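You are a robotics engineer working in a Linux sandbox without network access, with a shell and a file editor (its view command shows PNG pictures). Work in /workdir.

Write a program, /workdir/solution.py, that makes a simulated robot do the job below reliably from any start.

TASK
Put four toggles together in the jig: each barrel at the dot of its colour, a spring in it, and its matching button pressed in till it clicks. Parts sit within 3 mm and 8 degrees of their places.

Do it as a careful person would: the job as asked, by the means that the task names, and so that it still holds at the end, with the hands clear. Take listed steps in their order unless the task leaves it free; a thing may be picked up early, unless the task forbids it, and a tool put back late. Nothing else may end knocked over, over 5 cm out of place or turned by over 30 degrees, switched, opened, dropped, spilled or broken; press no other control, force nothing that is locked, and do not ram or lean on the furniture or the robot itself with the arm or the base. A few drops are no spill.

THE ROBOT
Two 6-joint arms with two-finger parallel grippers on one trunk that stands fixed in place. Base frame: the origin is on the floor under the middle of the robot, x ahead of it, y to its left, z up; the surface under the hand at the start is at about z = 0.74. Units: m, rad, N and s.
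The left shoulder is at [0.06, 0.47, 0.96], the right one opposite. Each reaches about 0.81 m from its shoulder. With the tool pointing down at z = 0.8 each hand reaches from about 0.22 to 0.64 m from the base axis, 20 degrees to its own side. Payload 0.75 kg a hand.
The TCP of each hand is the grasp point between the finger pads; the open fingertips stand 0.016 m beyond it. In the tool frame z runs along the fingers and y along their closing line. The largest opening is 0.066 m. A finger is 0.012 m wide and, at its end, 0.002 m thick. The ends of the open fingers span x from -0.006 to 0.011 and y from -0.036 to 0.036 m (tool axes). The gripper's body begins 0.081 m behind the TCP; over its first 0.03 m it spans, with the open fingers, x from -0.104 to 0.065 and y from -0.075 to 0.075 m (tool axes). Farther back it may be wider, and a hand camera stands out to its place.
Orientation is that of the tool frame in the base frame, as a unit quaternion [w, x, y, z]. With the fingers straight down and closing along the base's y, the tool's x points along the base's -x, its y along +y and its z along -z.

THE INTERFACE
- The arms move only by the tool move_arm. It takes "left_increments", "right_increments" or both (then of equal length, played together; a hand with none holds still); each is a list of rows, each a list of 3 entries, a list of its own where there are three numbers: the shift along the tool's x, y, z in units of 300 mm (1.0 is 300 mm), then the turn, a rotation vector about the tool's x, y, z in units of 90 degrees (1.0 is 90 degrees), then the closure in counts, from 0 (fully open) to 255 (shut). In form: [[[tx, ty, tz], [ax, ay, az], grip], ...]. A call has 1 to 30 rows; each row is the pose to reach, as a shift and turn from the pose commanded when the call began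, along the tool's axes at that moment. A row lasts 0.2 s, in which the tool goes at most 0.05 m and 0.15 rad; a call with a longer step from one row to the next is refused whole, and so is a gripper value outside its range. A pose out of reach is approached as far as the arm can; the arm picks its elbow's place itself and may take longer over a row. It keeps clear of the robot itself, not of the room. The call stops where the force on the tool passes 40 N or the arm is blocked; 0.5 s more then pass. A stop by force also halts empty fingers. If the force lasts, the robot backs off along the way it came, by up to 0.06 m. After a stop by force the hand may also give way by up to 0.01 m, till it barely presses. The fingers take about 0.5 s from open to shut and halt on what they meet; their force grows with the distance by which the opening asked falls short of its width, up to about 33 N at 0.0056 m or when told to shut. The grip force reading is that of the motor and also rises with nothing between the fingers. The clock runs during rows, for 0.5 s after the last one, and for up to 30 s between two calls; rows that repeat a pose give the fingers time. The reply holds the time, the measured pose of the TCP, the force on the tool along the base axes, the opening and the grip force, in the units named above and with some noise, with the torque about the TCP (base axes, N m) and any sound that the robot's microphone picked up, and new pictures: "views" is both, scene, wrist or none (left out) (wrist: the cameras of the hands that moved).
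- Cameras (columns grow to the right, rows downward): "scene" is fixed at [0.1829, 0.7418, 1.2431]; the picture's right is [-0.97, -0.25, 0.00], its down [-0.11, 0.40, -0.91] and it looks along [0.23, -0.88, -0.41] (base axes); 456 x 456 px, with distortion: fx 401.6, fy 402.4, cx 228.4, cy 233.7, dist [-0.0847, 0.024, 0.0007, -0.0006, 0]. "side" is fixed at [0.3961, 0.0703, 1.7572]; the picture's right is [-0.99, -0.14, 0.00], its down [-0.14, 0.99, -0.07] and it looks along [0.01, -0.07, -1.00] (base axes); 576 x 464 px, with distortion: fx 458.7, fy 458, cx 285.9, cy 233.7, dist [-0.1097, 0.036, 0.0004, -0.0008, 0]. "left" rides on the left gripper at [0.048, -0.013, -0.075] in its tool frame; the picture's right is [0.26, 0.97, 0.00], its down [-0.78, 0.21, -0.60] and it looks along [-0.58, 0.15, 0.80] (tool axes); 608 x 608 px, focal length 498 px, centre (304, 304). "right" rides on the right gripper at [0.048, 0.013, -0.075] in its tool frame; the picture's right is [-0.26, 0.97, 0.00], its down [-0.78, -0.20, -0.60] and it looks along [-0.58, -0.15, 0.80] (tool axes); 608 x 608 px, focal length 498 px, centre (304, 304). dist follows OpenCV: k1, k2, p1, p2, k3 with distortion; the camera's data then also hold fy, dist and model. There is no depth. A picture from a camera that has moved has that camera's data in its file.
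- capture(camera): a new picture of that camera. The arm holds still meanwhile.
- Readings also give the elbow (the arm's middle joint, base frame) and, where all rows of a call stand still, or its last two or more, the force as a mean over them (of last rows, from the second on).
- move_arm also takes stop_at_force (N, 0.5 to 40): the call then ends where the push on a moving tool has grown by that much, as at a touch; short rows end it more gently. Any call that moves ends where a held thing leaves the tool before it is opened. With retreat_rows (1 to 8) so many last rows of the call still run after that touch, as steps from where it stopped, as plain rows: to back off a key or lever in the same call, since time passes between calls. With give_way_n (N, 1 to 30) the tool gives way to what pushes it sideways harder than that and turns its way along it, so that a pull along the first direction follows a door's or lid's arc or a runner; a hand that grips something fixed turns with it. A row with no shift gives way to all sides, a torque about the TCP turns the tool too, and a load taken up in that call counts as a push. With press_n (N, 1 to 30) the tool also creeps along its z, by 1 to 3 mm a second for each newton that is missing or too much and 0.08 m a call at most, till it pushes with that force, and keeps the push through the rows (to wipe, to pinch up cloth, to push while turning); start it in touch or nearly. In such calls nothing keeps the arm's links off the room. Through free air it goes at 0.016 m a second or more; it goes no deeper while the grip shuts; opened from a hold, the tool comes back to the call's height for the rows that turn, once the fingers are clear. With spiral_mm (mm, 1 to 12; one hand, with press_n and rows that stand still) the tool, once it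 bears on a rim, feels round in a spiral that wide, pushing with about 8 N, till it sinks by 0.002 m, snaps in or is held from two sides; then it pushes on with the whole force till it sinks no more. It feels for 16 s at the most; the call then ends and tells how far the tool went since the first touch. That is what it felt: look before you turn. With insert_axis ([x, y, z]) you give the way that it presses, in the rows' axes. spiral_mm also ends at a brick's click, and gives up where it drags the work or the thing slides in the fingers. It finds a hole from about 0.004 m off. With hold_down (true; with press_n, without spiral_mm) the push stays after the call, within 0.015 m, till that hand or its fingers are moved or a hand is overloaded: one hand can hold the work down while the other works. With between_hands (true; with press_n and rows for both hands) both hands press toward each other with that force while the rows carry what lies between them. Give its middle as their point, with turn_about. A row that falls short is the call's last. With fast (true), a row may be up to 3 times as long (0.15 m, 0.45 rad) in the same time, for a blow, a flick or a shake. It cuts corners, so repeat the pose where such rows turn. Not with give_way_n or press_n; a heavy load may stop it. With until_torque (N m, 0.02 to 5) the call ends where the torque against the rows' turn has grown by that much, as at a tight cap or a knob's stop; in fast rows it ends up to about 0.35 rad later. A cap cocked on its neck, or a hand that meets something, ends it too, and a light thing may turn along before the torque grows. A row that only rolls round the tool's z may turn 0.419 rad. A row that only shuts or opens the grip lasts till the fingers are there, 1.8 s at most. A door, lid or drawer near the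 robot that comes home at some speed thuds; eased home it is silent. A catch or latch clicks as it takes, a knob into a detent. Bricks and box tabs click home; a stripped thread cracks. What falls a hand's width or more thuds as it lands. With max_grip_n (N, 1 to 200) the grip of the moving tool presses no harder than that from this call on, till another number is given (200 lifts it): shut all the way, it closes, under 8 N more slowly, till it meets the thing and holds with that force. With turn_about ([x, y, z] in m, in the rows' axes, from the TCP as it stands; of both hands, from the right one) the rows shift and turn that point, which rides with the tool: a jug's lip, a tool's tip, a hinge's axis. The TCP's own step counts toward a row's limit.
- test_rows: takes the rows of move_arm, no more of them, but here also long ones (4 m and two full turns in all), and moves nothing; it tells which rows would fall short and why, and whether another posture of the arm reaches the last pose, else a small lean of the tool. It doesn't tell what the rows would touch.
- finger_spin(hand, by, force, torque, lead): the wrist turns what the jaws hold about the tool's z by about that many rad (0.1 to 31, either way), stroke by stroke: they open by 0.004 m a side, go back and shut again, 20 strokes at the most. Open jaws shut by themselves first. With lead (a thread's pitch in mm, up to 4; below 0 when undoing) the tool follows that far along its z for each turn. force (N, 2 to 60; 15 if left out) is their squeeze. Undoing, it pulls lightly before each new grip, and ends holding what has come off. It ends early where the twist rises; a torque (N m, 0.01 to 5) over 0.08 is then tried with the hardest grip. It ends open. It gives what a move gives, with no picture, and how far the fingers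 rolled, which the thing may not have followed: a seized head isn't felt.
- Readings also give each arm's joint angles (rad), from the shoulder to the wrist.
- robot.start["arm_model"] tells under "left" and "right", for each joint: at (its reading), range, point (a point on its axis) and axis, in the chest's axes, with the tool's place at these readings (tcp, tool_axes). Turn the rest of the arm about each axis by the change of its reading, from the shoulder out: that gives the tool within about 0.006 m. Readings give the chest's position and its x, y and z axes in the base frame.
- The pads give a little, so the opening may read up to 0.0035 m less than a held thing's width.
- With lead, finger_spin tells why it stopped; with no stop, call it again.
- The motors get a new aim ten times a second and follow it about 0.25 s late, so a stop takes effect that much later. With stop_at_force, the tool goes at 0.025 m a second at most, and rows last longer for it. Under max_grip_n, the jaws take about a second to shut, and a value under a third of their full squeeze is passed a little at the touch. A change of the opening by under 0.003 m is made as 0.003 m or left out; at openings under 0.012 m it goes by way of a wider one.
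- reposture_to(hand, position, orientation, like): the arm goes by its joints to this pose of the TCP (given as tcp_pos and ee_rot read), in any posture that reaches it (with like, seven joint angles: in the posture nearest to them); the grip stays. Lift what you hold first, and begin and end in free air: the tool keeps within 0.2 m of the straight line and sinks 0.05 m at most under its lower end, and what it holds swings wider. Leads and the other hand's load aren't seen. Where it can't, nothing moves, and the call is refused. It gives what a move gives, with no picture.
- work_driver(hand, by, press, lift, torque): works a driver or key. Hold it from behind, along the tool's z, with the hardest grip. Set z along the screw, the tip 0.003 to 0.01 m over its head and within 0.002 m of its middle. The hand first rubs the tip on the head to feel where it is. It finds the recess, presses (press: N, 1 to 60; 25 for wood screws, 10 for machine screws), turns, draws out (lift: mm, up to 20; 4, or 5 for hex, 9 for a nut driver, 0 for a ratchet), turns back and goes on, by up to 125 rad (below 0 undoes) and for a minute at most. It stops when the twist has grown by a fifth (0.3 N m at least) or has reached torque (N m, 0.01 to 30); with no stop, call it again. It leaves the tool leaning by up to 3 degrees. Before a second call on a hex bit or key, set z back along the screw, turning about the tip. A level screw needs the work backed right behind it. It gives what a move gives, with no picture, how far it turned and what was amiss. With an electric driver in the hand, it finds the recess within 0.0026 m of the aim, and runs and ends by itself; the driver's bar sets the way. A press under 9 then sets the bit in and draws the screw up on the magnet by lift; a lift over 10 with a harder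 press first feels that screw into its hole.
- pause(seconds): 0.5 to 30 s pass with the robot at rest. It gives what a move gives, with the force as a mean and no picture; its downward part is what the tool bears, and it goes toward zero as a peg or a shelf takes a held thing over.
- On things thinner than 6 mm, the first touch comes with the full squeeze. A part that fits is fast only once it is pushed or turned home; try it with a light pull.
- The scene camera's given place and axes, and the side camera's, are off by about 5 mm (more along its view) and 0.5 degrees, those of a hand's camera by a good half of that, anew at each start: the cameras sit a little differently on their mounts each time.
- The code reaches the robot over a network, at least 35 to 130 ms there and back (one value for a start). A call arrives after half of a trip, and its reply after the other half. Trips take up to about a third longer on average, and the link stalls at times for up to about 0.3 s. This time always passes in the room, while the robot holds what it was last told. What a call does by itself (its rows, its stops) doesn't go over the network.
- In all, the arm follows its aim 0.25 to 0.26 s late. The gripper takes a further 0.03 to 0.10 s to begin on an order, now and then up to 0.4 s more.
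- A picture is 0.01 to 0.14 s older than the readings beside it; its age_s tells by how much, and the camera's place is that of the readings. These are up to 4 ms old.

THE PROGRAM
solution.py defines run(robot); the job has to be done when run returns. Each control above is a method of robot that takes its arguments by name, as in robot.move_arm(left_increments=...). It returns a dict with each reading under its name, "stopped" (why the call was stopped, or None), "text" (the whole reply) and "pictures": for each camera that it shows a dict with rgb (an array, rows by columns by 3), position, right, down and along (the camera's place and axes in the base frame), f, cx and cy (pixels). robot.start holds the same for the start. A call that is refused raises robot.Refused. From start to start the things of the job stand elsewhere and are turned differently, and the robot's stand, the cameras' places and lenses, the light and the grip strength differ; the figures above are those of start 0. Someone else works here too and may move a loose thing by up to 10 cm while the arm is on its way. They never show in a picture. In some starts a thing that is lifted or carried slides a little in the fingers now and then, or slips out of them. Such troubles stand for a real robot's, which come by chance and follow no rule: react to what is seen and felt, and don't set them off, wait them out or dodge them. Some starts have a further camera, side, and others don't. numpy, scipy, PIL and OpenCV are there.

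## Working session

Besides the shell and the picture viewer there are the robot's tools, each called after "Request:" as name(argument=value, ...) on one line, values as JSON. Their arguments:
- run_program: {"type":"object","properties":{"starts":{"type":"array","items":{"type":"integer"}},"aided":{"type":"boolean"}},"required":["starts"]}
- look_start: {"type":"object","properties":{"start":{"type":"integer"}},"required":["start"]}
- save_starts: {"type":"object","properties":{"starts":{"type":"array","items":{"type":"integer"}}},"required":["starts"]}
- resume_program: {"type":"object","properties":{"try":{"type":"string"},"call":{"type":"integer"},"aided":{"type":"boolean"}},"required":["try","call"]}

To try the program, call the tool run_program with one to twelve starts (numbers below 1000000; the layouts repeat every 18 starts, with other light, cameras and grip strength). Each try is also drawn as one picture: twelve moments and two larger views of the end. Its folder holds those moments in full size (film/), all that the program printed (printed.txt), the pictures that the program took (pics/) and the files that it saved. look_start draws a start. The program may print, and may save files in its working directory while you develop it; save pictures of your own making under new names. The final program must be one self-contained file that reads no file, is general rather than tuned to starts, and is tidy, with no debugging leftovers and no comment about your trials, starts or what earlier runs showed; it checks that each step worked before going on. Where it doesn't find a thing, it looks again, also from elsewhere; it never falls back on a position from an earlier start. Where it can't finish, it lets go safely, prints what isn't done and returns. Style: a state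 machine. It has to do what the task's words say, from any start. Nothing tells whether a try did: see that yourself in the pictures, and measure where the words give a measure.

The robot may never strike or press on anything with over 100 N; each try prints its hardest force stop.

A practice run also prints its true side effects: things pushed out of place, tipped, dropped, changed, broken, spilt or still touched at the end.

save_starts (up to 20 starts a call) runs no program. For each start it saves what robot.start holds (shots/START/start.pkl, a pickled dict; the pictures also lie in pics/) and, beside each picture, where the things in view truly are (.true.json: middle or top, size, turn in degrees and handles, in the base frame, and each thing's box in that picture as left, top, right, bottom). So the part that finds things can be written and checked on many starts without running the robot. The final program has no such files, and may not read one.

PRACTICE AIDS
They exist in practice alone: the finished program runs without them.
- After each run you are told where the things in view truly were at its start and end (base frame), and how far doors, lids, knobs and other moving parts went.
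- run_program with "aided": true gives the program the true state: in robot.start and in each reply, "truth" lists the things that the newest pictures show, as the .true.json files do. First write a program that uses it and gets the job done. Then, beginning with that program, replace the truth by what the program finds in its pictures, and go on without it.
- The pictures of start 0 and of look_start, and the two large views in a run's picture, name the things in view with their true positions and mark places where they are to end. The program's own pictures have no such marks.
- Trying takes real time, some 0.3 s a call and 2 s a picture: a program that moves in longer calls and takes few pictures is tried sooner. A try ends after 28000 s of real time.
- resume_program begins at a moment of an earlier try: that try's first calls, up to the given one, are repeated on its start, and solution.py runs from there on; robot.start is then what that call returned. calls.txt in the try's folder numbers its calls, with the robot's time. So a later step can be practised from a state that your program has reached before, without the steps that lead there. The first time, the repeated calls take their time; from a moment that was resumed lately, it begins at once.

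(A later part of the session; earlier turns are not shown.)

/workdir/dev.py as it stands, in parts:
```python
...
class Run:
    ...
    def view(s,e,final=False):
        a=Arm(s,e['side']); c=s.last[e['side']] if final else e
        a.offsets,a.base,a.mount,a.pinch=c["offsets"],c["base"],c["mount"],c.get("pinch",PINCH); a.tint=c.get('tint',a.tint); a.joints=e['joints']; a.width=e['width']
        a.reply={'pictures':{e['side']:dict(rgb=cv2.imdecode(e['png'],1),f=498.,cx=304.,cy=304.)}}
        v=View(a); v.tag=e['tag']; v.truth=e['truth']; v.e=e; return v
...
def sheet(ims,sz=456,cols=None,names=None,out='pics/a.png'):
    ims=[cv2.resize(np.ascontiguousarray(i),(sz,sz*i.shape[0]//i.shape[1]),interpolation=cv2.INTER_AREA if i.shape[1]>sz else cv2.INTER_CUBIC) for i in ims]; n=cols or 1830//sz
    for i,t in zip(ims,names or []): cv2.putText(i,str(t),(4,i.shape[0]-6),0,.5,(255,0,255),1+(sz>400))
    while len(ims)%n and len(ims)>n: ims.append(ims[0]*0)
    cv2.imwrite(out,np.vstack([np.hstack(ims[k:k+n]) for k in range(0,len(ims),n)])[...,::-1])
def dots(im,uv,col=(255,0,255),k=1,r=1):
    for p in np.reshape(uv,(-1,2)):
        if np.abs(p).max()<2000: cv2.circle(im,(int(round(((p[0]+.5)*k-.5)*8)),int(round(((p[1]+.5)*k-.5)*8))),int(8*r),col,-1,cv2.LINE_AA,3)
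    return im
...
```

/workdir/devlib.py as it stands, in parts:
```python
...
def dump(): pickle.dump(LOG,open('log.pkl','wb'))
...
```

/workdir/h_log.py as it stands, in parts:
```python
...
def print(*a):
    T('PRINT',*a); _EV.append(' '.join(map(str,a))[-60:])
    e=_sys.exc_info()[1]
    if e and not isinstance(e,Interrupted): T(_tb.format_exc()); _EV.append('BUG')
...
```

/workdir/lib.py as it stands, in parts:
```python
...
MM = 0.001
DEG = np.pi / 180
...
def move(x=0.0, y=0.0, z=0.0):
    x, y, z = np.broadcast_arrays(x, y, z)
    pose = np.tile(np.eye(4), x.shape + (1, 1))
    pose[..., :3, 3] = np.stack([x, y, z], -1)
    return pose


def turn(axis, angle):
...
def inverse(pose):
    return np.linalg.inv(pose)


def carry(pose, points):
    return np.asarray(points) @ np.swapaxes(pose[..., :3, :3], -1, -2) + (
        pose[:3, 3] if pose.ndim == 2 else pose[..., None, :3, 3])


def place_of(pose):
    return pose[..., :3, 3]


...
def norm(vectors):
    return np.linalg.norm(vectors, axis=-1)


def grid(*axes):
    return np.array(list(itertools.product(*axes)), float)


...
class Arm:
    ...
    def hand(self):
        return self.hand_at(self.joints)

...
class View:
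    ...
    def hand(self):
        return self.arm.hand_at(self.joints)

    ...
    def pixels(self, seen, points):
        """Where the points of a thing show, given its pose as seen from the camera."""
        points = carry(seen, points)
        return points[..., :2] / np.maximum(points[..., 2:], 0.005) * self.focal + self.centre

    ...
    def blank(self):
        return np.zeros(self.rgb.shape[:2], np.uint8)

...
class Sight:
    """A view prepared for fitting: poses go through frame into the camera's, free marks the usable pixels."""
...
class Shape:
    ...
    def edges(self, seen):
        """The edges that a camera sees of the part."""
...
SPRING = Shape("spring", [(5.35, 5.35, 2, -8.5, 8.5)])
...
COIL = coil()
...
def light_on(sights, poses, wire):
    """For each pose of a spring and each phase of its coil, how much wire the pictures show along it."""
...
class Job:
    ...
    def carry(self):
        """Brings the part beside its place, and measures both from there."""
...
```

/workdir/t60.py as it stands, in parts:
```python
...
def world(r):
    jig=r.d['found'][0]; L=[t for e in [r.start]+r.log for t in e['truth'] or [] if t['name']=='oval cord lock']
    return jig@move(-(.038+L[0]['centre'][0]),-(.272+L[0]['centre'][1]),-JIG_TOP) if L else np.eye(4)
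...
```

Request:
run_program(starts=[14,16,5,7,9,2], aided=true)

```text
start 14: the program ran to its end; ended at 888 s after 387 calls; force stops 0; side effects: none; picture: runs/021_start14/film.png
truly, at the start (base frame, m): red toggle barrel middle [0.477, 0.202, 0.757], turned -103.0 degrees; toggle spring middle [0.279, 0.097, 0.753], turned -102.0 degrees; yellow toggle barrel middle [0.22, 0.209, 0.757], turned 90.0 degrees; toggle spring middle [0.272, 0.062, 0.753], turned -102.0 degrees; green toggle barrel middle [0.316, 0.175, 0.757], turned -82.0 degrees; blue toggle barrel middle [0.275, 0.215, 0.757], turned 8.0 degrees; red toggle button middle [0.289, -0.124, 0.759], turned -113.0 degrees; yellow toggle button middle [0.352, -0.099, 0.759], turned -113.0 degrees; green toggle button middle [0.308, -0.08, 0.759], turned -113.0 degrees; blue toggle button middle [0.334, -0.143, 0.759], turned -113.0 degrees; button holder middle [0.321, -0.111, 0.745], turned -113.0 degrees; oval cord lock middle [0.4, -0.232, 0.746], turned -160.0 degrees; strap buckle middle [0.26, -0.232, 0.746], turned -82.0 degrees; spring holder middle [0.268, 0.044, 0.744], turned -102.0 degrees; half-round ring middle [0.33, -0.288, 0.745], turned -105.0 degrees; orange cord reel middle [0.429, 0.42, 0.761], turned -90.0 degrees
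truly, at the end (base frame, m): red toggle barrel middle [0.437, 0.118, 0.765], turned -90.0 degrees; yellow toggle barrel middle [0.438, 0.066, 0.765], turned -90.0 degrees; toggle spring middle [0.437, -0.037, 0.759], turned -13.0 degrees; green toggle barrel middle [0.438, 0.014, 0.765], turned -90.0 degrees; blue toggle barrel middle [0.438, -0.037, 0.765], turned -89.0 degrees; red toggle button middle [0.289, -0.124, 0.759], turned -113.0 degrees; yellow toggle button middle [0.352, -0.099, 0.759], turned -113.0 degrees; green toggle button middle [0.308, -0.08, 0.759], turned -113.0 degrees; blue toggle button middle [0.334, -0.143, 0.759], turned -113.0 degrees; white cord reel middle [0.368, 0.42, 0.761], turned -90.0 degrees; sample case middle [0.33, -0.46, 0.75], turned -90.0 degrees; orange cord reel middle [0.429, 0.42, 0.761], turned -90.0 degrees; reel holder middle [0.46, 0.5, 0.762], turned 0.0 degrees; red cord reel middle [0.491, 0.42, 0.761], turned -90.0 degrees; sample case lid middle [0.502, -0.46, 0.764], turned -90.0 degrees; folded green shorts middle [0.447, 0.663, 0.763], turned -89.0 degrees
real 669 cpu 141 MB 317 DROP sp0:carry | The step 'carry' ended early: left | sp0:recover | sp0:survey | DROP sp1:carry | The step 'carry' ended early: left | sp1:recover | sp1:survey | sp3:examine | sp3:set_down | e button of the green toggle, the button of the blue toggle.

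start 16: the program ran to its end; ended at 1020 s after 428 calls; force stops 0; side effects: none; picture: runs/021_start16/film.png
truly, at the start (base frame, m): red toggle barrel middle [0.283, 0.127, 0.757], turned 9.0 degrees; toggle spring middle [0.323, 0.066, 0.753], turned -96.0 degrees; yellow toggle barrel middle [0.227, 0.161, 0.757], turned -27.0 degrees; toggle spring middle [0.319, 0.031, 0.753], turned -96.0 degrees; green toggle barrel middle [0.332, 0.171, 0.757], turned -69.0 degrees; toggle spring middle [0.315, -0.005, 0.753], turned -96.0 degrees; blue toggle barrel middle [0.337, 0.124, 0.757], turned -71.0 degrees; toggle spring middle [0.311, -0.041, 0.753], turned -96.0 degrees; red toggle button middle [0.238, -0.2, 0.759], turned -76.0 degrees; yellow toggle button middle [0.273, -0.142, 0.759], turned -76.0 degrees; green toggle button middle [0.226, -0.153, 0.759], turned -76.0 degrees; blue toggle button middle [0.285, -0.188, 0.759], turned -76.0 degrees; spring holder middle [0.317, 0.013, 0.744], turned -96.0 degrees; white cord reel middle [0.368, 0.37, 0.761], turned -90.0 degrees; button holder middle [0.256, -0.171, 0.745], turned -76.0 degrees; orange cord reel middle [0.429, 0.37, 0.761], turned -90.0 degrees
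truly, at the end (base frame, m): red toggle barrel middle [0.438, 0.069, 0.765], turned 90.0 degrees; toggle spring middle [0.438, -0.088, 0.759], turned -133.0 degrees; yellow toggle barrel middle [0.438, 0.016, 0.765], turned 90.0 degrees; green toggle barrel middle [0.438, -0.036, 0.765], turned 90.0 degrees; toggle spring middle [0.438, -0.036, 0.759], turned -73.0 degrees; blue toggle barrel middle [0.437, -0.088, 0.765], turned -90.0 degrees; toggle spring middle [0.438, 0.069, 0.759], turned -145.0 degrees; red toggle button middle [0.238, -0.2, 0.759], turned -76.0 degrees; yellow toggle button middle [0.273, -0.142, 0.759], turned -76.0 degrees; green toggle button middle [0.226, -0.153, 0.759], turned -76.0 degrees; blue toggle button middle [0.285, -0.188, 0.759], turned -76.0 degrees; sample case middle [0.33, -0.51, 0.75], turned -90.0 degrees; white cord reel middle [0.368, 0.37, 0.761], turned -90.0 degrees; orange cord reel middle [0.429, 0.37, 0.761], turned -90.0 degrees; reel holder middle [0.46, 0.45, 0.762], turned 0.0 degrees; folded green shorts middle [0.446, 0.613, 0.763], turned -89.0 degrees
real 807 cpu 214 MB 338 DROP sp0:grasp | The step 'grasp' ended early: left | sp0:recover | sp0:survey | DROP sp1:grasp | The step 'grasp' ended early: left | sp1:recover | sp1:survey | sp2:examine | sp3:examine | e button of the green toggle, the button of the blue toggle.

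start 5: the program ran to its end; ended at 1246 s after 496 calls; force stops 0; side effects: none; picture: runs/021_start5/film.png
truly, at the start (base frame, m): red toggle barrel middle [0.547, 0.113, 0.757], turned -146.0 degrees; toggle spring middle [0.412, -0.022, 0.753], turned -106.0 degrees; yellow toggle barrel middle [0.382, 0.13, 0.757], turned -88.0 degrees; toggle spring middle [0.402, -0.056, 0.753], turned -106.0 degrees; green toggle barrel middle [0.504, 0.098, 0.757], turned -80.0 degrees; toggle spring middle [0.393, -0.091, 0.753], turned -106.0 degrees; blue toggle barrel middle [0.437, 0.106, 0.757], turned 63.0 degrees; toggle spring middle [0.383, -0.126, 0.753], turned -106.0 degrees; red toggle button middle [0.345, -0.262, 0.759], turned -69.0 degrees; yellow toggle button middle [0.373, -0.2, 0.759], turned -69.0 degrees; green toggle button middle [0.328, -0.217, 0.759], turned -69.0 degrees; blue toggle button middle [0.39, -0.245, 0.759], turned -69.0 degrees; spring holder middle [0.398, -0.074, 0.744], turned -106.0 degrees; button holder middle [0.359, -0.231, 0.745], turned -69.0 degrees; strap buckle middle [0.36, -0.332, 0.746], turned -82.0 degrees; oval cord lock middle [0.5, -0.332, 0.746], turned -160.0 degrees
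truly, at the end (base frame, m): red toggle barrel middle [0.538, 0.019, 0.765], turned -89.0 degrees; toggle spring middle [0.538, -0.138, 0.759], turned 73.0 degrees; yellow toggle barrel middle [0.538, -0.034, 0.765], turned -93.0 degrees; green toggle barrel middle [0.537, -0.086, 0.765], turned 90.0 degrees; blue toggle barrel middle [0.539, -0.138, 0.765], turned 90.0 degrees; toggle spring middle [0.538, 0.019, 0.759], turned -120.0 degrees; red toggle button middle [0.345, -0.262, 0.759], turned -69.0 degrees; yellow toggle button middle [0.373, -0.2, 0.759], turned -69.0 degrees; green toggle button middle [0.328, -0.217, 0.759], turned -69.0 degrees; blue toggle button middle [0.39, -0.245, 0.759], turned -69.0 degrees; sample case middle [0.43, -0.56, 0.75], turned -90.0 degrees; half-round ring middle [0.43, -0.388, 0.745], turned -105.0 degrees; strap buckle middle [0.36, -0.332, 0.746], turned -82.0 degrees; white cord reel middle [0.468, 0.32, 0.761], turned -90.0 degrees; folded green shorts middle [0.546, 0.563, 0.763], turned -89.0 degrees; folded green shorts middle [0.533, 0.553, 0.747], turned -91.0 degrees
real 970 cpu 282 MB 352 ba0:survey | ba0:set_down | ba2:set_down | sp1:examine | sp2:examine | DROP sp2:grasp | The step 'grasp' ended early: left | sp2:recover | sp2:survey | sp2:examine | sp3:examine | DROP sp3:grasp | The step 'grasp' ended early: left | sp3:recover | sp3:survey | sp3:examine | sp3:survey | sp3:examine | e button of the green toggle, the button of the blue toggle.

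start 7: the program ran to its end; ended at 994 s after 444 calls; force stops 0; side effects: none; picture: runs/021_start7/film.png
truly, at the start (base frame, m): red toggle barrel middle [0.384, -0.049, 0.757], turned 94.0 degrees; toggle spring middle [0.4, -0.112, 0.753], turned -96.0 degrees; yellow toggle barrel middle [0.416, 0.031, 0.757], turned -56.0 degrees; toggle spring middle [0.397, -0.148, 0.753], turned -96.0 degrees; green toggle barrel middle [0.462, 0.01, 0.757], turned -100.0 degrees; toggle spring middle [0.393, -0.184, 0.753], turned -96.0 degrees; blue toggle barrel middle [0.319, -0.093, 0.757], turned 58.0 degrees; toggle spring middle [0.389, -0.219, 0.753], turned -96.0 degrees; red toggle button middle [0.369, -0.337, 0.759], turned -89.0 degrees; yellow toggle button middle [0.415, -0.288, 0.759], turned -89.0 degrees; green toggle button middle [0.368, -0.289, 0.759], turned -89.0 degrees; blue toggle button middle [0.417, -0.336, 0.759], turned -89.0 degrees; button holder middle [0.392, -0.313, 0.745], turned -89.0 degrees; strap buckle middle [0.36, -0.432, 0.746], turned -82.0 degrees; oval cord lock middle [0.5, -0.432, 0.746], turned -160.0 degrees; half-round ring middle [0.43, -0.488, 0.745], turned -105.0 degrees
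truly, at the end (base frame, m): red toggle barrel middle [0.538, -0.083, 0.765], turned 89.0 degrees; yellow toggle barrel middle [0.538, -0.134, 0.765], turned -90.0 degrees; toggle spring middle [0.375, 0.056, 0.746], turned 15.0 degrees; green toggle barrel middle [0.538, -0.186, 0.765], turned -90.0 degrees; blue toggle barrel middle [0.538, -0.239, 0.765], turned 90.0 degrees; red toggle button middle [0.369, -0.337, 0.759], turned -89.0 degrees; yellow toggle button middle [0.415, -0.288, 0.759], turned -89.0 degrees; green toggle button middle [0.368, -0.289, 0.759], turned -89.0 degrees; blue toggle button middle [0.417, -0.336, 0.759], turned -89.0 degrees; strap buckle middle [0.36, -0.432, 0.746], turned -82.0 degrees; half-round ring middle [0.43, -0.488, 0.745], turned -105.0 degrees; oval cord lock middle [0.5, -0.432, 0.746], turned -160.0 degrees; sample case middle [0.43, -0.66, 0.75], turned -90.0 degrees; button holder middle [0.392, -0.313, 0.745], turned -89.0 degrees; folded green shorts middle [0.546, 0.463, 0.763], turned -89.0 degrees; folded green shorts middle [0.533, 0.453, 0.747], turned -91.0 degrees
real 825 cpu 209 MB 381 n' ended early: there is no place to set the part down | sp3:recover | sp3:set_down | et_down' ended early: there is no place to set the part down | sp3:recover | sp3:set_down | et_down' ended early: there is no place to set the part down | sp3:recover | sp3:set_down | et_down' ended early: there is no place to set the part down | sp3:recover | sp3:set_down | et_down' ended early: there is no place to set the part down | sp3:set_down | e button of the green toggle, the button of the blue toggle.

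start 9: the program ran to its end; ended at 1397 s after 570 calls; force stops 0; side effects: none; picture: runs/021_start9/film.png
truly, at the start (base frame, m): red toggle barrel middle [0.472, 0.015, 0.757], turned -126.0 degrees; toggle spring middle [0.376, -0.109, 0.753], turned -96.0 degrees; yellow toggle barrel middle [0.358, 0.049, 0.757], turned 44.0 degrees; toggle spring middle [0.373, -0.145, 0.753], turned -96.0 degrees; green toggle barrel middle [0.467, -0.082, 0.757], turned -80.0 degrees; toggle spring middle [0.369, -0.181, 0.753], turned -96.0 degrees; blue toggle barrel middle [0.401, -0.014, 0.757], turned 139.0 degrees; toggle spring middle [0.365, -0.217, 0.753], turned -96.0 degrees; red toggle button middle [0.369, -0.342, 0.759], turned -108.0 degrees; yellow toggle button middle [0.43, -0.312, 0.759], turned -108.0 degrees; green toggle button middle [0.384, -0.297, 0.759], turned -108.0 degrees; blue toggle button middle [0.415, -0.357, 0.759], turned -108.0 degrees; button holder middle [0.399, -0.327, 0.745], turned -108.0 degrees; strap buckle middle [0.36, -0.432, 0.746], turned -82.0 degrees; oval cord lock middle [0.5, -0.432, 0.746], turned -160.0 degrees; half-round ring middle [0.43, -0.488, 0.745], turned -105.0 degrees
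truly, at the end (base frame, m): red toggle barrel middle [0.538, -0.081, 0.765], turned -90.0 degrees; yellow toggle barrel middle [0.538, -0.134, 0.765], turned -90.0 degrees; toggle spring middle [0.538, -0.238, 0.759], turned 75.0 degrees; green toggle barrel middle [0.538, -0.186, 0.765], turned -89.0 degrees; blue toggle barrel middle [0.539, -0.238, 0.765], turned 89.0 degrees; red toggle button middle [0.369, -0.342, 0.759], turned -108.0 degrees; yellow toggle button middle [0.43, -0.312, 0.759], turned -108.0 degrees; green toggle button middle [0.384, -0.297, 0.759], turned -108.0 degrees; blue toggle button middle [0.415, -0.357, 0.759], turned -108.0 degrees; strap buckle middle [0.36, -0.432, 0.746], turned -82.0 degrees; half-round ring middle [0.43, -0.488, 0.745], turned -105.0 degrees; oval cord lock middle [0.5, -0.432, 0.746], turned -160.0 degrees; sample case middle [0.43, -0.66, 0.75], turned -90.0 degrees; button holder middle [0.399, -0.327, 0.745], turned -108.0 degrees; folded green shorts middle [0.547, 0.463, 0.763], turned -89.0 degrees; folded green shorts middle [0.533, 0.453, 0.747], turned -91.0 degrees
real 1072 cpu 303 MB 372 DROP sp1:carry | The step 'carry' ended early: left | sp1:recover | sp1:survey | sp1:examine | sp2:examine | DROP sp2:carry | The step 'carry' ended early: left | sp2:recover | sp2:survey | sp2:examine | sp2:set_down | sp2:set_down | sp2:survey | sp2:examine | sp2:set_down | sp2:set_down | sp2:survey | sp2:examine | sp3:examine | e button of the green toggle, the button of the blue toggle.

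start 2: the program ran to its end; ended at 1340 s after 543 calls; force stops 0; side effects: none; picture: runs/021_start2/film.png
truly, at the start (base frame, m): red toggle barrel middle [0.533, 0.176, 0.757], turned 60.0 degrees; toggle spring middle [0.447, 0.043, 0.753], turned -94.0 degrees; yellow toggle barrel middle [0.361, 0.139, 0.757], turned 48.0 degrees; toggle spring middle [0.445, 0.007, 0.753], turned -94.0 degrees; green toggle barrel middle [0.42, 0.182, 0.757], turned -58.0 degrees; toggle spring middle [0.442, -0.028, 0.753], turned -94.0 degrees; blue toggle barrel middle [0.326, 0.054, 0.757], turned 133.0 degrees; toggle spring middle [0.44, -0.064, 0.753], turned -94.0 degrees; red toggle button middle [0.419, -0.217, 0.759], turned -63.0 degrees; yellow toggle button middle [0.44, -0.152, 0.759], turned -63.0 degrees; green toggle button middle [0.397, -0.174, 0.759], turned -63.0 degrees; blue toggle button middle [0.462, -0.195, 0.759], turned -63.0 degrees; button holder middle [0.429, -0.184, 0.745], turned -63.0 degrees; strap buckle middle [0.36, -0.282, 0.746], turned -82.0 degrees; spring holder middle [0.443, -0.01, 0.744], turned -94.0 degrees; oval cord lock middle [0.5, -0.282, 0.746], turned -160.0 degrees
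truly, at the end (base frame, m): red toggle barrel middle [0.538, 0.068, 0.765], turned 90.0 degrees; yellow toggle barrel middle [0.538, 0.016, 0.765], turned 90.0 degrees; green toggle barrel middle [0.538, -0.037, 0.765], turned 90.0 degrees; blue toggle barrel middle [0.537, -0.089, 0.765], turned 90.0 degrees; toggle spring middle [0.537, -0.088, 0.759], turned -48.0 degrees; red toggle button middle [0.419, -0.217, 0.759], turned -63.0 degrees; yellow toggle button middle [0.44, -0.152, 0.759], turned -63.0 degrees; green toggle button middle [0.397, -0.174, 0.759], turned -63.0 degrees; blue toggle button middle [0.462, -0.195, 0.759], turned -63.0 degrees; sample case middle [0.43, -0.51, 0.75], turned -90.0 degrees; half-round ring middle [0.43, -0.338, 0.745], turned -105.0 degrees; orange cord reel middle [0.529, 0.37, 0.761], turned -90.0 degrees; strap buckle middle [0.36, -0.282, 0.746], turned -82.0 degrees; folded green shorts middle [0.547, 0.613, 0.763], turned -89.0 degrees; folded green shorts middle [0.533, 0.603, 0.747], turned -91.0 degrees; reel holder middle [0.56, 0.45, 0.762], turned 0.0 degrees
real 1038 cpu 276 MB 356 ba1:survey | ba1:set_down | ba2:set_down | sp0:examine | DROP sp0:carry | The step 'carry' ended early: left | sp0:recover | sp0:survey | sp1:examine | DROP sp1:carry | The step 'carry' ended early: left | sp1:recover | sp1:survey | sp1:examine | sp2:examine | sp3:examine | sp3:set_down | sp3:set_down | e button of the green toggle, the button of the blue toggle.
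```

```bash
cd /workdir && F='settle\|rim_share\|calib\|can_reach\|^PRINT\|barrel'; echo == 7; awk '/sp3:/{f=1} f' runs/021_start7/trace.txt | grep -v "$F" | cut -c1-170 | sed 's/[ygrb]bu \[[^]]*\] [0-9.]*?*; *//g' | head -24; echo == 9;  awk '/DROP sp2/{f=1} f' runs/021_start9/trace.txt | grep -v "$F" | cut -c1-170 | sed 's/[ygrb]bu \[[^]]*\] [0-9.]*?*; *//g' | head -90; for s in 14 16 5 7 9 2; do tail -1 runs/021_start$s/trace.txt | cut -c1-100; done
```

```text
== 7
sp3:examine call 335 real 608
    identify n3 spring [ 429.6 -144.3  745.1] y133 t90 k0 s1.12 | err[-0.1 -0.6 -0.9] dy0 tt90
== spring slot 3 right cost 9.7 yaw 43>105 tilt -0>0 w11 VIA [360.   -0.  745.3] y-147 t90
sp3:reach call 343 real 653
    locate spring [ 429.8 -144.5  745.1] y-141 t90 k0 s1.19 | err[ 0.1 -0.9 -0.9] dy0 tt90
sp3:grasp call 344 real 656
    locate spring [ 429.4 -144.2  745. ] y-139 t90 k0 s1.18 | err[-0.3 -0.5 -1. ] dy0 tt90
sp3:set_down call 350 real 663
    in_fingers d [-0.7  0.   0.3  0.  -0.   0. ] s1 w9.7 | err[-0.9  0.1 -2.9] dy0 tt90
    lower F3 miss [-0.3 -2.9 -2.9] force [-0.8 -2.   5.8]
== spring slot 3 left cost 9.5 yaw -75>-75 tilt 0>0 w11 VIA [400.   40.  745.3] y-147 t90
sp3:reach call 367 real 681
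    locate spring [360.9  -4.2 745.3] y-79 t90 k0 s0.99 | err[ 0.7 -1.2  0.3] dy0 tt90
sp3:grasp call 369 real 685
    locate spring [360.8  -3.3 745.3] y-78 t90 k0 s1.16 | err[ 0.6 -0.4  0.3] dy0 tt90
    locate spring [360.8  -3.6 745.4] y-77 t90 k0 s1.03 | err[ 0.6 -0.7  0.4] dy0 tt90
sp3:set_down call 381 real 696
    in_fingers d [ -3.2   0.   -3.2   0.  -16.    0. ] s1 w9.7 | err[ 0.5 -3.   0.2] dy0 tt90
sp3:recover call 382 real 700
    in_fingers d [ 0.  0. -0.  0. -0.  0.] s1 w9.7 | err[ 0.9 -2.5 -0.4] dy0 tt90
sp3:set_down call 384 real 703
sp3:recover call 384 real 703
    in_fingers d [ 0.  0. -0.  0. -0.  0.] s1 w9.7 | err[ 1.7 -2.8  0.1] dy0 tt91
sp3:set_down call 386 real 707
== 9
DROP sp2:carry [ 389.6 -149.6  800.4] y77 t0
sp2:recover call 281 real 452
sp2:survey call 283 real 453
    take_stock ssp [ 410 -206] 0.70 L?; ssp [ 435 -129] 0.62 L?
sp2:examine call 301 real 496
    identify n3 spring [ 410.1 -207.4  746.4] y-38 t89 k0 s1.00 | err[-0.1 -0.3  0.4] dy0 tt90
== spring slot 2 right cost 9.7 yaw 52>105 tilt 1>0 w11 VIA [360.   -0.  745.3] y-147 t90
sp2:reach call 310 real 597
    locate spring [ 410.7 -208.2  746.4] y-29 t89 k0 s1.04 | err[ 0.5 -1.1  0.4] dy0 tt90
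sp2:grasp call 311 real 600
    locate spring [ 410.2 -207.6  746.3] y-26 t89 k0 s1.03 | err[ 0.  -0.5  0.3] dy0 tt90
sp2:set_down call 317 real 606
    in_fingers d [1.8 0.  1.5 0.  2.  0. ] s1 w9.7 | err[0.6 0.6 0.4] dy0 tt87
    lower F3 miss [-0.8  0.4  0.4] force [-2.3 -3.8  7.6]
== spring slot 2 left cost 9.5 yaw -75>-75 tilt 0>0 w11 VIA [400.   40.  745.3] y-147 t90
sp2:reach call 334 real 624
    locate spring [358.9   1.  745.4] y106 t90 k0 s1.07 | err[-0.1  0.1  0.4] dy0 tt90
sp2:grasp call 336 real 628
    locate spring [358.9   0.7 745.4] y-72 t90 k0 s1.21 | err[-0.1 -0.1  0.4] dy0 tt90
sp2:set_down call 343 real 635
    in_fingers d [ 1.1  0.  -1.2  0.   2.   0. ] s1 w9.7 | err[-0.4  0.   1.2] dy0 tt90
    lower F3 miss [-0.8  0.4  0.7] force [-2.6  3.1  6.7]
== spring slot 2 right cost 4.5 yaw 105>-89 tilt 40>-50 w11 
sp2:reach call 354 real 650
    locate spring [399.9  43.2 745.3] y103 t90 k0 s0.90 | err[-0.1  3.3  0.3] dy0 tt90
sp2:grasp call 356 real 655
    locate spring [397.8  42.8 745.4] y91 t90 k0 s0.65 | err[-2.2  2.9  0.4] dy0 tt90
sp2:survey call 361 real 660
    take_stock ssp [ 436 -131] 0.63 L?; ssp [400  40] 0.59 L?
sp2:examine call 378 real 696
    identify n3 spring [ 435.3 -130.7  745.9] y47 t90 k0 s0.92 | err[ 0.2  0.4 -0.1] dy0 tt90
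== spring slot 2 right cost 9.6 yaw -43>105 tilt 0>0 w11 VIA [360.   -0.  745.3] y-147 t90
sp2:reach call 394 real 765
    locate spring [ 435.2 -130.6  745.9] y-51 t90 k0 s0.98 | err[ 0.1  0.5 -0.1] dy0 tt90
sp2:grasp call 396 real 770
    locate spring [ 435.  -130.8  745.8] y-54 t90 k0 s0.98 | err[-0.1  0.3 -0.2] dy0 tt90
sp2:set_down call 404 real 778
    in_fingers d [-0.6  0.   1.4  0.   0.   0. ] s1 w9.7 | err[ 0.7  1.4 -0.7] dy0 tt89
    lower F3 miss [-0.3 -1.2 -0.8] force [-1.1 -1.6  5.6]
== spring slot 2 left cost 9.6 yaw -75>-60 tilt 0>0 w11 VIA [320.   40.  745.3] y-132 t90
sp2:reach call 422 real 800
    locate spring [359.5  -3.1 745.3] y102 t90 k0 s1.11 | err[-0.5 -0.   0.3] dy0 tt90
sp2:grasp call 424 real 805
    locate spring [359.5  -2.8 745.3] y-68 t90 k0 s1.19 | err[-0.5  0.3  0.3] dy0 tt90
sp2:set_down call 430 real 811
    in_fingers d [ 1.5  0.  -3.6  0.  -0.   0. ] s1 w9.7 | err[0.4 1.  2.3] dy0 tt90
    lower F3 miss [-1.6 -0.4  1.4] force [-2.5  5.1 12.2]
== spring slot 2 right cost 4.5 yaw 120>-89 tilt 40>-50 w11 
sp2:reach call 441 real 825
    locate spring [318.8  43.4 745.4] y114 t90 k0 s0.69 | err[-0.1  5.6  0.4] dy0 tt90
sp2:survey call 443 real 831
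    take_stock ssp [399  40] 0.55 L?; ssp [320  39] 0.43 L?
sp2:examine call 460 real 863
    identify n3 spring [399.1  40.8 746.5] y-164 t88 k0 s1.12 | err[-0.9  0.8  1.5] dy0 tt90
== spring slot 2 right cost 4.7 yaw 106>-89 tilt 41>-50 w11 
sp2:reach call 470 real 910
    locate spring [399.8  41.5 746.5] y1 t92 k0 s0.87 | err[-0.1  1.6  1.5] dy0 tt90
sp2:grasp call 472 real 914
    locate spring [400.5  41.5 746.5] y2 t92 k0 s0.85 | err[0.5 1.6 1.5] dy0 tt90
sp2:carry call 478 real 919
    in_fingers d [ 0.2  0.  -1.6  0.   2.   0. ] s1 w9.7 | err[0.8 0.5 0.9] dy0 tt2
sp2:insert call 480 real 926
    in_fingers d [-0.  0.  0.  0.  0.  0.] s1 w9.7 | err[ 0.4  1.1 -0.3] dy0 tt0
    lower F0 miss [-0.   0.4  0.5] force [-2.2 -0.1  1.3]
    lower F0 miss [-0.6  0.5 -0.5] force [-3.9 -0.6  2.3]
    lower F0 miss [0.1 0.8 1.9] force [-4.1 -0.8  3.4]
sp2:verify call 489 real 935
    steel_share 0.477 n58
sp3:examine call 493 real 940
    identify n3 spring [318.9  38.9 747.2] y-147 t90 k0 s0.99 | err[-0.   1.1  2.2] dy0 tt90
== spring slot 3 right cost 4.2 yaw 123>-89 tilt 39>-50 w11 
sp3:reach call 505 real 986
    locate spring [319.4  39.6 747.2] y-157 t90 k0 s0.84 | err[0.5 1.7 2.2] dy0 tt90
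sp3:grasp call 507 real 990
    locate spring [318.9  39.6 747.3] y-157 t90 k0 s0.98 | err[-0.1  1.8  2.3] dy0 tt90
sp3:carry call 513 real 997
    in_fingers d [ 0.4  0.   0.2  0.  26.   0. ] s1 w9.7 | err[ 0.1  2.5 -0.4] dy0 tt2
sp3:insert call 515 real 1004
    in_fingers d [ 2.3  0.  -1.2  0.  -2.   0. ] s1 w9.7 | err[0.1 3.8 1.1] dy0 tt26
    in_fingers d [-0.  0. -0.  0.  0.  0.] s1 w9.7 | err[0.4 3.4 0.8] dy0 tt24
    lower F0 miss [-0.8 -0.2  1.1] force [-3.7 -1.2  4. ]
    lower F0 miss [-0.1  0.6  3.2] force [-1.8 -0.2  6.1]
    in_fingers d [-0.  0. -0.  0. -2.  0.] s1 w9.7 | err[-0.   3.9  1. ] dy0 tt24
    in_fingers d [ 0.  0.  0.  0. -0.  0.] s1 w9.7 | err[0.6 3.3 1.1] dy0 tt23
    lower F0 miss [-0.9 -0.3  0.9] force [-4.4 -0.1  5.4]
    lower F0 miss [-0.   0.4  3.3] force [-3.3 -1.4  8. ]
    in_fingers d [ 0.5  0.  -0.4  0.  -0.   0. ] s1 w9.7 | err[0.3 4.  1. ] dy0 tt23
    in_fingers d [-0.2  0.  -0.1  0.  -2.   0. ] s1 w9.7 | err[0.2 3.7 1.3] dy0 tt24
    lower F0 miss [1.1 0.1 1.6] force [1.2 0.9 1.8]
    lower F0 miss [1.9 1.2 4.2] force [ 1.  -0.1  4.4]
PRINT Not done: the button of the red toggle, the button of the yellow toggle, the button of the gre
PRINT Not done: the button of the red toggle, the button of the yellow toggle, the button of the gre
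PRINT Not done: the button of the red toggle, the button of the yellow toggle, the button of the gre
PRINT Not done: the spring of the blue toggle, the button of the red toggle, the button of the yello
PRINT Not done: the button of the red toggle, the button of the yellow toggle, the button of the gre
PRINT Not done: the button of the red toggle, the button of the yellow toggle, the button of the gre
```

```bash
cd /workdir && grep -c "can_reach NO" runs/021_*/trace.txt; cat > t66.py <<'E'
from t60 import *
ims=[];names=[]
for name,calls in (('021_start7',(351,382,384)),('021_start9',(318,344,431,479,480,514,515,517,518,519,520)),('021_start2',range(420,600)),('021_start14',range(300,400))):
    r=Run(name); n=0
    for e in r.log:
        if e['call'] in calls and e['png'] is not None and e['held'] is not None and n<7:
            v=r.view(e); seen=inverse(v.arm.mount)@e['held']; c=v.pixels(seen,np.zeros(3)).round(); half=70; sz=300; n+=1
            im=cv2.resize(cv2.getRectSubPix(v.rgb,(2*half,2*half),tuple(map(float,c-.5))),(sz,sz),interpolation=2)
            ims.append(dots(im,v.pixels(seen,SPRING.edges(seen)[:,:3])-c+half,(255,0,255),sz/half/2)); names.append('%s %s %d'%(name[9:],e['tag'],e['call']))
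sheet(ims,300,6,names)
E
timeout 300 python3 t66.py
```

```text
runs/021_start14/trace.txt:1
runs/021_start16/trace.txt:5
runs/021_start2/trace.txt:1
runs/021_start5/trace.txt:8
runs/021_start7/trace.txt:3
runs/021_start9/trace.txt:9
```

View /workdir/pics/a.png

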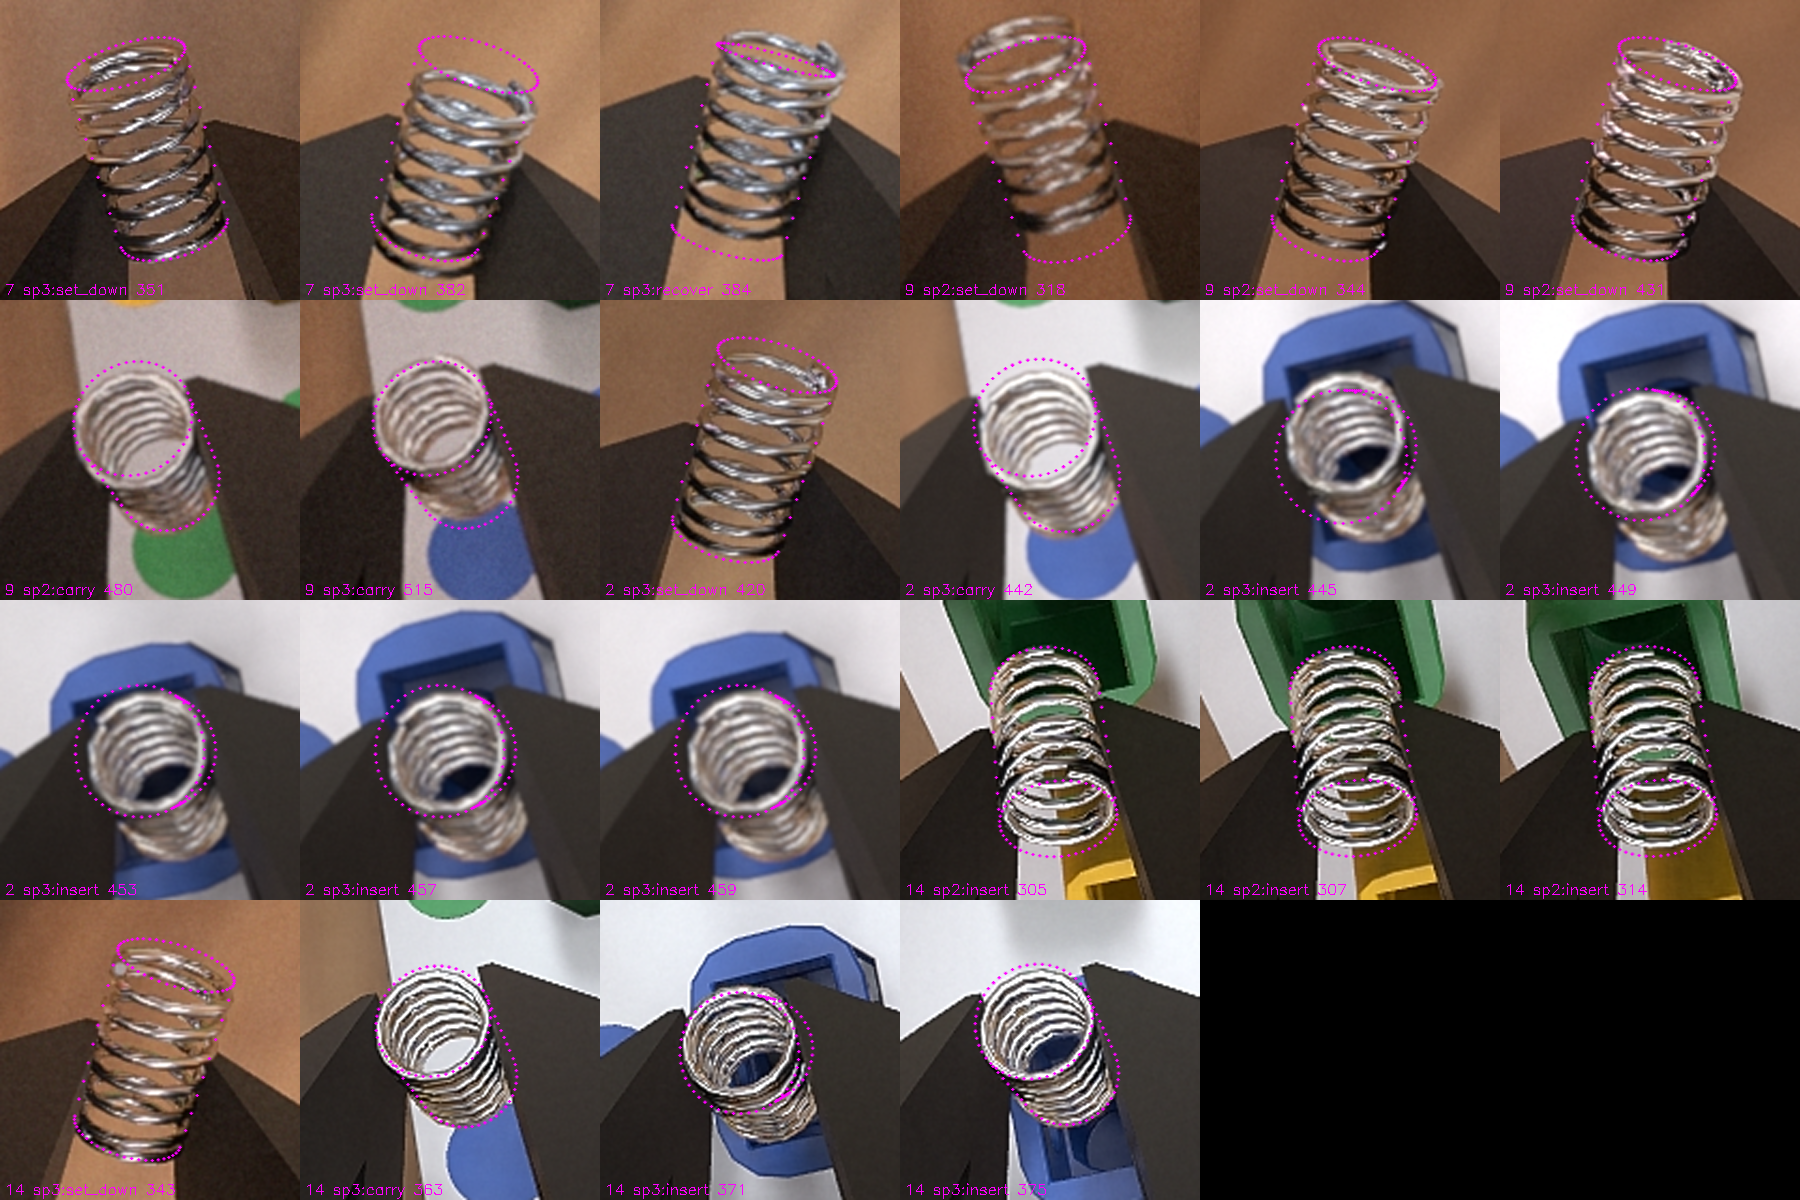

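```bash
cd /workdir && cat > t67.py <<'E'
# test set of held springs: crop-free entries with png
from t60 import *
import os
S=[]
for name in sorted(os.listdir('runs')):
    if name<'015' or not os.path.exists(f'runs/{name}/log.pkl'): continue
    r=Run(name)
    if not r.d['found']: continue
    W=world(r); prior=None; n=0
    for e in r.log:
        if e['held'] is None: prior=None; n=0; continue
        if e['tag'][:2]!='sp': continue
        if prior is None: prior=e['held']
        if e['png'] is not None and e['truth'] and n<3:
            v=r.view(e); P=v.hand@prior; T=[t for t in e['truth'] if t['name']=='toggle spring']
            if not T: continue
            t=min(T,key=lambda t:norm(carry(W,t['centre'])-place_of(P))); n+=1
            if norm(carry(W,t['centre'])-place_of(P))<.012:
                S.append(dict(name=name,e={k:e[k] for k in('side','offsets','base','mount','pinch','tint','joints','width','png','tag','call')}|{'truth':None},prior=prior,c=carry(W,t['centre']),tilt=t['tilt']))
    start=r.start; del r; gc.collect()
pickle.dump((start,S),open('held2.pkl','wb')); print(len(S))
E
timeout 500 python3 t67.py; ls -la held2.pkl
```

```text
Traceback (most recent call last):
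  File "/workdir/t67.py", line 19, in <module>
    S.append(dict(name=name,e={k:e[k] for k in('side','offsets','base','mount','pinch','tint','joints','width','png','tag','call')}|{'truth':None},prior=prior,c=carry(W,t['centre']),tilt=t['tilt']))
                                 ~^^^
KeyError: 'tint'
ls: cannot access 'held2.pkl': No such file or directory
```

```bash
cd /workdir && sed -i "s/{k:e\[k\] for k in('side','offsets','base','mount','pinch','tint','joints','width','png','tag','call')}/{k:e[k] for k in('side','offsets','base','mount','pinch','tint','joints','width','png','tag','call') if k in e}/" t67.py && timeout 500 python3 t67.py; ls -la held2.pkl
cat > t68.py <<'E'
from t60 import *
start,S=pickle.load(open('held2.pkl','rb'))
class R(Run):
    def __init__(s): s.start=start
r=R()
def fit(view,held,variants):
    sight=Sight(view,inverse(view.arm.mount),view.blank()+1)
    away=(place_of(held)-place_of(view.arm.mount))*[1,0,1]; away/=norm(away); ways=np.c_[np.cross([0,1,0],away),away]*MM
    slid=lambda s:move(*ways@s[:,:2].T)@turn('y',s[:,2]*DEG)@held
    sl=grid(range(-24,25,4),np.arange(-7,7.1,.5),np.arange(-7.5,7.6,1.5))[:,[1,2,0]]
    L=light_on([sight],slid(sl),COIL[::2]).max(1); out=[]; c=abs(away@held[:3,2])
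    for doubt in variants:
        m=L-.002*doubt(sl,c); s2=(sl[np.argsort(-m)[:6],None]+grid(*np.outer([.25,.6,2],(-1,0,1)))).reshape(-1,3)
        m=light_on([sight],slid(s2),COIL).max(1)-.002*doubt(s2,c); out.append((slid(s2)[m.argmax()],m.max()))
    return out,c
sw=lambda s:np.abs(s[:,2]); sd=lambda s:np.minimum(norm(s[:,:2]),3)
V=[lambda s,c:sd(s)+.3*np.minimum(sw(s),8), lambda s,c:sd(s)+.3*sw(s), lambda s,c:sd(s)+(.3 if c<.88 else 30)*sw(s), lambda s,c:sd(s)+(.6 if c<.88 else 30)*sw(s),lambda s,c:sd(s)+.3*np.abs(s[:,1])+(.4 if c<.88 else 30)*sw(s)]
O=[]
for d in S:
    v=r.view(d['e']); out,c=fit(v,d['prior'],V); row=[]
    for P,m in [(d['prior'],0)]+out:
        P=v.hand@P; e=(place_of(P)-d['c'])*1e3; t=np.arccos(abs(P[2,2]))/DEG; row.append((norm(e[:2]),e[2],t-min(d['tilt'],180-d['tilt']),m))
    O.append(row); row=np.array(row)
    if (row[:,0]>2.8).any() or (abs(row[:,2])>7).any(): print(d['name'],d['e']['tag'],'c%.2f'%c,' | '.join('%.1f %.1f %.0f'%tuple(x[:3]) for x in row),flush=True)
O=np.array(O); print(len(O),np.sqrt((O**2).mean(0)))
E
timeout 560 python3 t68.py
```

```text
332
-rw-r--r-- 1 agent agent 161416849 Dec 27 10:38 held2.pkl
015_start1 sp1:carry c0.73 0.1 -0.8 -2 | 2.9 -2.9 4 | 2.7 -2.7 4 | 2.7 -2.7 4 | 3.1 -2.9 2 | 0.9 -0.7 0
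015_start10 sp2:carry c0.68 4.8 0.4 -5 | 0.8 -0.8 -3 | 0.8 -0.8 -3 | 0.8 -0.8 -3 | 0.8 -0.8 -3 | 0.8 -0.8 -3
015_start10 sp2:insert c0.68 4.1 0.7 -1 | 0.7 -0.9 -1 | 0.7 -0.9 -1 | 0.7 -0.9 -1 | 0.7 -0.9 -1 | 0.7 -0.9 -1
015_start10 sp2:insert c0.68 4.8 0.3 -4 | 1.1 -0.4 -4 | 1.1 -0.4 -4 | 1.1 -0.4 -4 | 1.1 -0.4 -4 | 1.2 -0.8 -4
020_start14 sp2:carry c0.93 1.9 -2.3 -2 | 2.1 3.9 22 | 1.6 0.1 -2 | 1.6 0.1 -2 | 1.6 0.1 -2 | 1.6 0.1 -2
020_start14 sp2:insert c0.93 2.6 -1.4 -0 | 1.4 1.4 -18 | 1.6 1.0 -0 | 1.6 1.0 -0 | 1.6 1.0 -0 | 1.6 0.7 -0
020_start14 sp2:insert c0.93 3.1 -1.2 -0 | 2.3 0.4 -0 | 2.3 0.4 -0 | 2.3 0.4 -0 | 2.3 0.4 -0 | 2.2 -0.2 -0
020_start9 sp1:carry c0.81 1.3 0.1 -3 | 3.7 -0.1 23 | 1.5 0.0 1 | 1.5 0.0 1 | 1.5 -0.1 -1 | 1.5 0.0 1
021_start14 sp3:carry c0.93 2.5 -1.3 -1 | 2.4 1.2 21 | 2.8 0.7 1 | 2.9 0.0 -1 | 2.9 0.0 -1 | 2.9 0.0 -1
021_start16 sp3:carry c0.52 1.8 1.0 -9 | 1.2 1.0 1 | 1.2 1.0 1 | 1.2 1.0 1 | 1.2 1.0 1 | 0.9 0.7 1
021_start16 sp3:insert c0.52 1.5 2.1 9 | 2.0 1.8 -1 | 2.0 1.8 -1 | 2.0 1.8 -1 | 0.6 1.2 -1 | 2.0 1.8 -1
021_start2 sp2:carry c0.65 2.9 0.5 -2 | 1.7 -0.0 -2 | 1.7 -0.0 -2 | 1.7 -0.0 -2 | 1.7 -0.0 -2 | 2.1 -0.4 -2
021_start2 sp2:insert c0.65 2.8 0.7 -2 | 1.2 0.1 -2 | 1.2 0.1 -2 | 1.2 0.1 -2 | 1.2 0.1 -2 | 1.4 -0.1 -2
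021_start2 sp3:set_down c0.41 0.7 -0.2 -0 | 0.6 -0.8 -16 | 1.2 -0.9 -0 | 1.2 -0.9 -0 | 1.2 -0.9 -0 | 1.1 -0.6 -0
021_start2 sp3:carry c0.93 1.8 1.3 1 | 0.2 6.2 24 | 0.2 6.2 24 | 0.9 1.6 1 | 0.9 1.6 1 | 0.9 1.6 1
021_start2 sp3:insert c0.93 1.5 0.1 -0 | 3.6 1.3 -24 | 3.5 1.9 -22 | 0.8 1.0 -0 | 0.8 1.0 -0 | 0.8 1.0 -0
021_start2 sp3:insert c0.93 1.9 0.2 -0 | 4.0 1.5 -24 | 3.9 2.4 -22 | 1.2 0.9 -0 | 1.2 0.9 -0 | 1.2 0.9 -0
021_start2 sp3:carry c0.71 3.2 1.3 -1 | 2.7 -0.0 -1 | 2.7 -0.0 -1 | 2.7 -0.0 -1 | 2.7 -0.0 -1 | 2.7 -0.0 -1
021_start7 sp3:set_down c0.42 0.5 -1.5 -0 | 3.2 0.4 -16 | 3.2 0.4 -16 | 3.2 0.4 -16 | 3.2 0.4 -16 | 3.2 0.4 -16
021_start7 sp3:recover c0.42 0.3 -2.2 -0 | 0.1 0.1 -16 | 0.1 0.1 -16 | 0.1 0.1 -16 | 3.7 2.2 -4 | 3.9 1.7 -4
021_start7 sp3:recover c0.42 0.8 -1.6 0 | 0.8 1.5 -14 | 4.2 2.8 -4 | 4.2 2.8 -4 | 4.2 2.8 -4 | 4.2 2.8 -4
021_start9 sp2:insert c0.92 2.0 -1.5 2 | 2.7 1.4 16 | 1.2 -0.3 0 | 1.1 -0.3 2 | 1.1 -0.3 2 | 1.1 -0.3 2
021_start9 sp3:carry c0.93 0.2 -1.1 -1 | 2.5 -0.4 24 | 0.5 0.7 -1 | 0.5 0.7 -1 | 0.5 0.7 -1 | 0.5 0.7 -1
021_start9 sp3:insert c0.93 0.6 -0.9 -0 | 3.6 3.8 -22 | 0.6 1.1 -0 | 0.6 1.1 -0 | 0.6 1.1 -0 | 0.6 1.1 -0
332 [[1.1539 1.2641 1.3338 0.    ]
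 [1.0249 0.8945 4.3244 0.1334]
 [0.996  0.8566 2.7402 0.1332]
 [0.9596 0.7772 1.6867 0.1331]
 [0.9723 0.7856 1.4258 0.1328]
 [0.9743 0.7452 1.4421 0.1324]]
```

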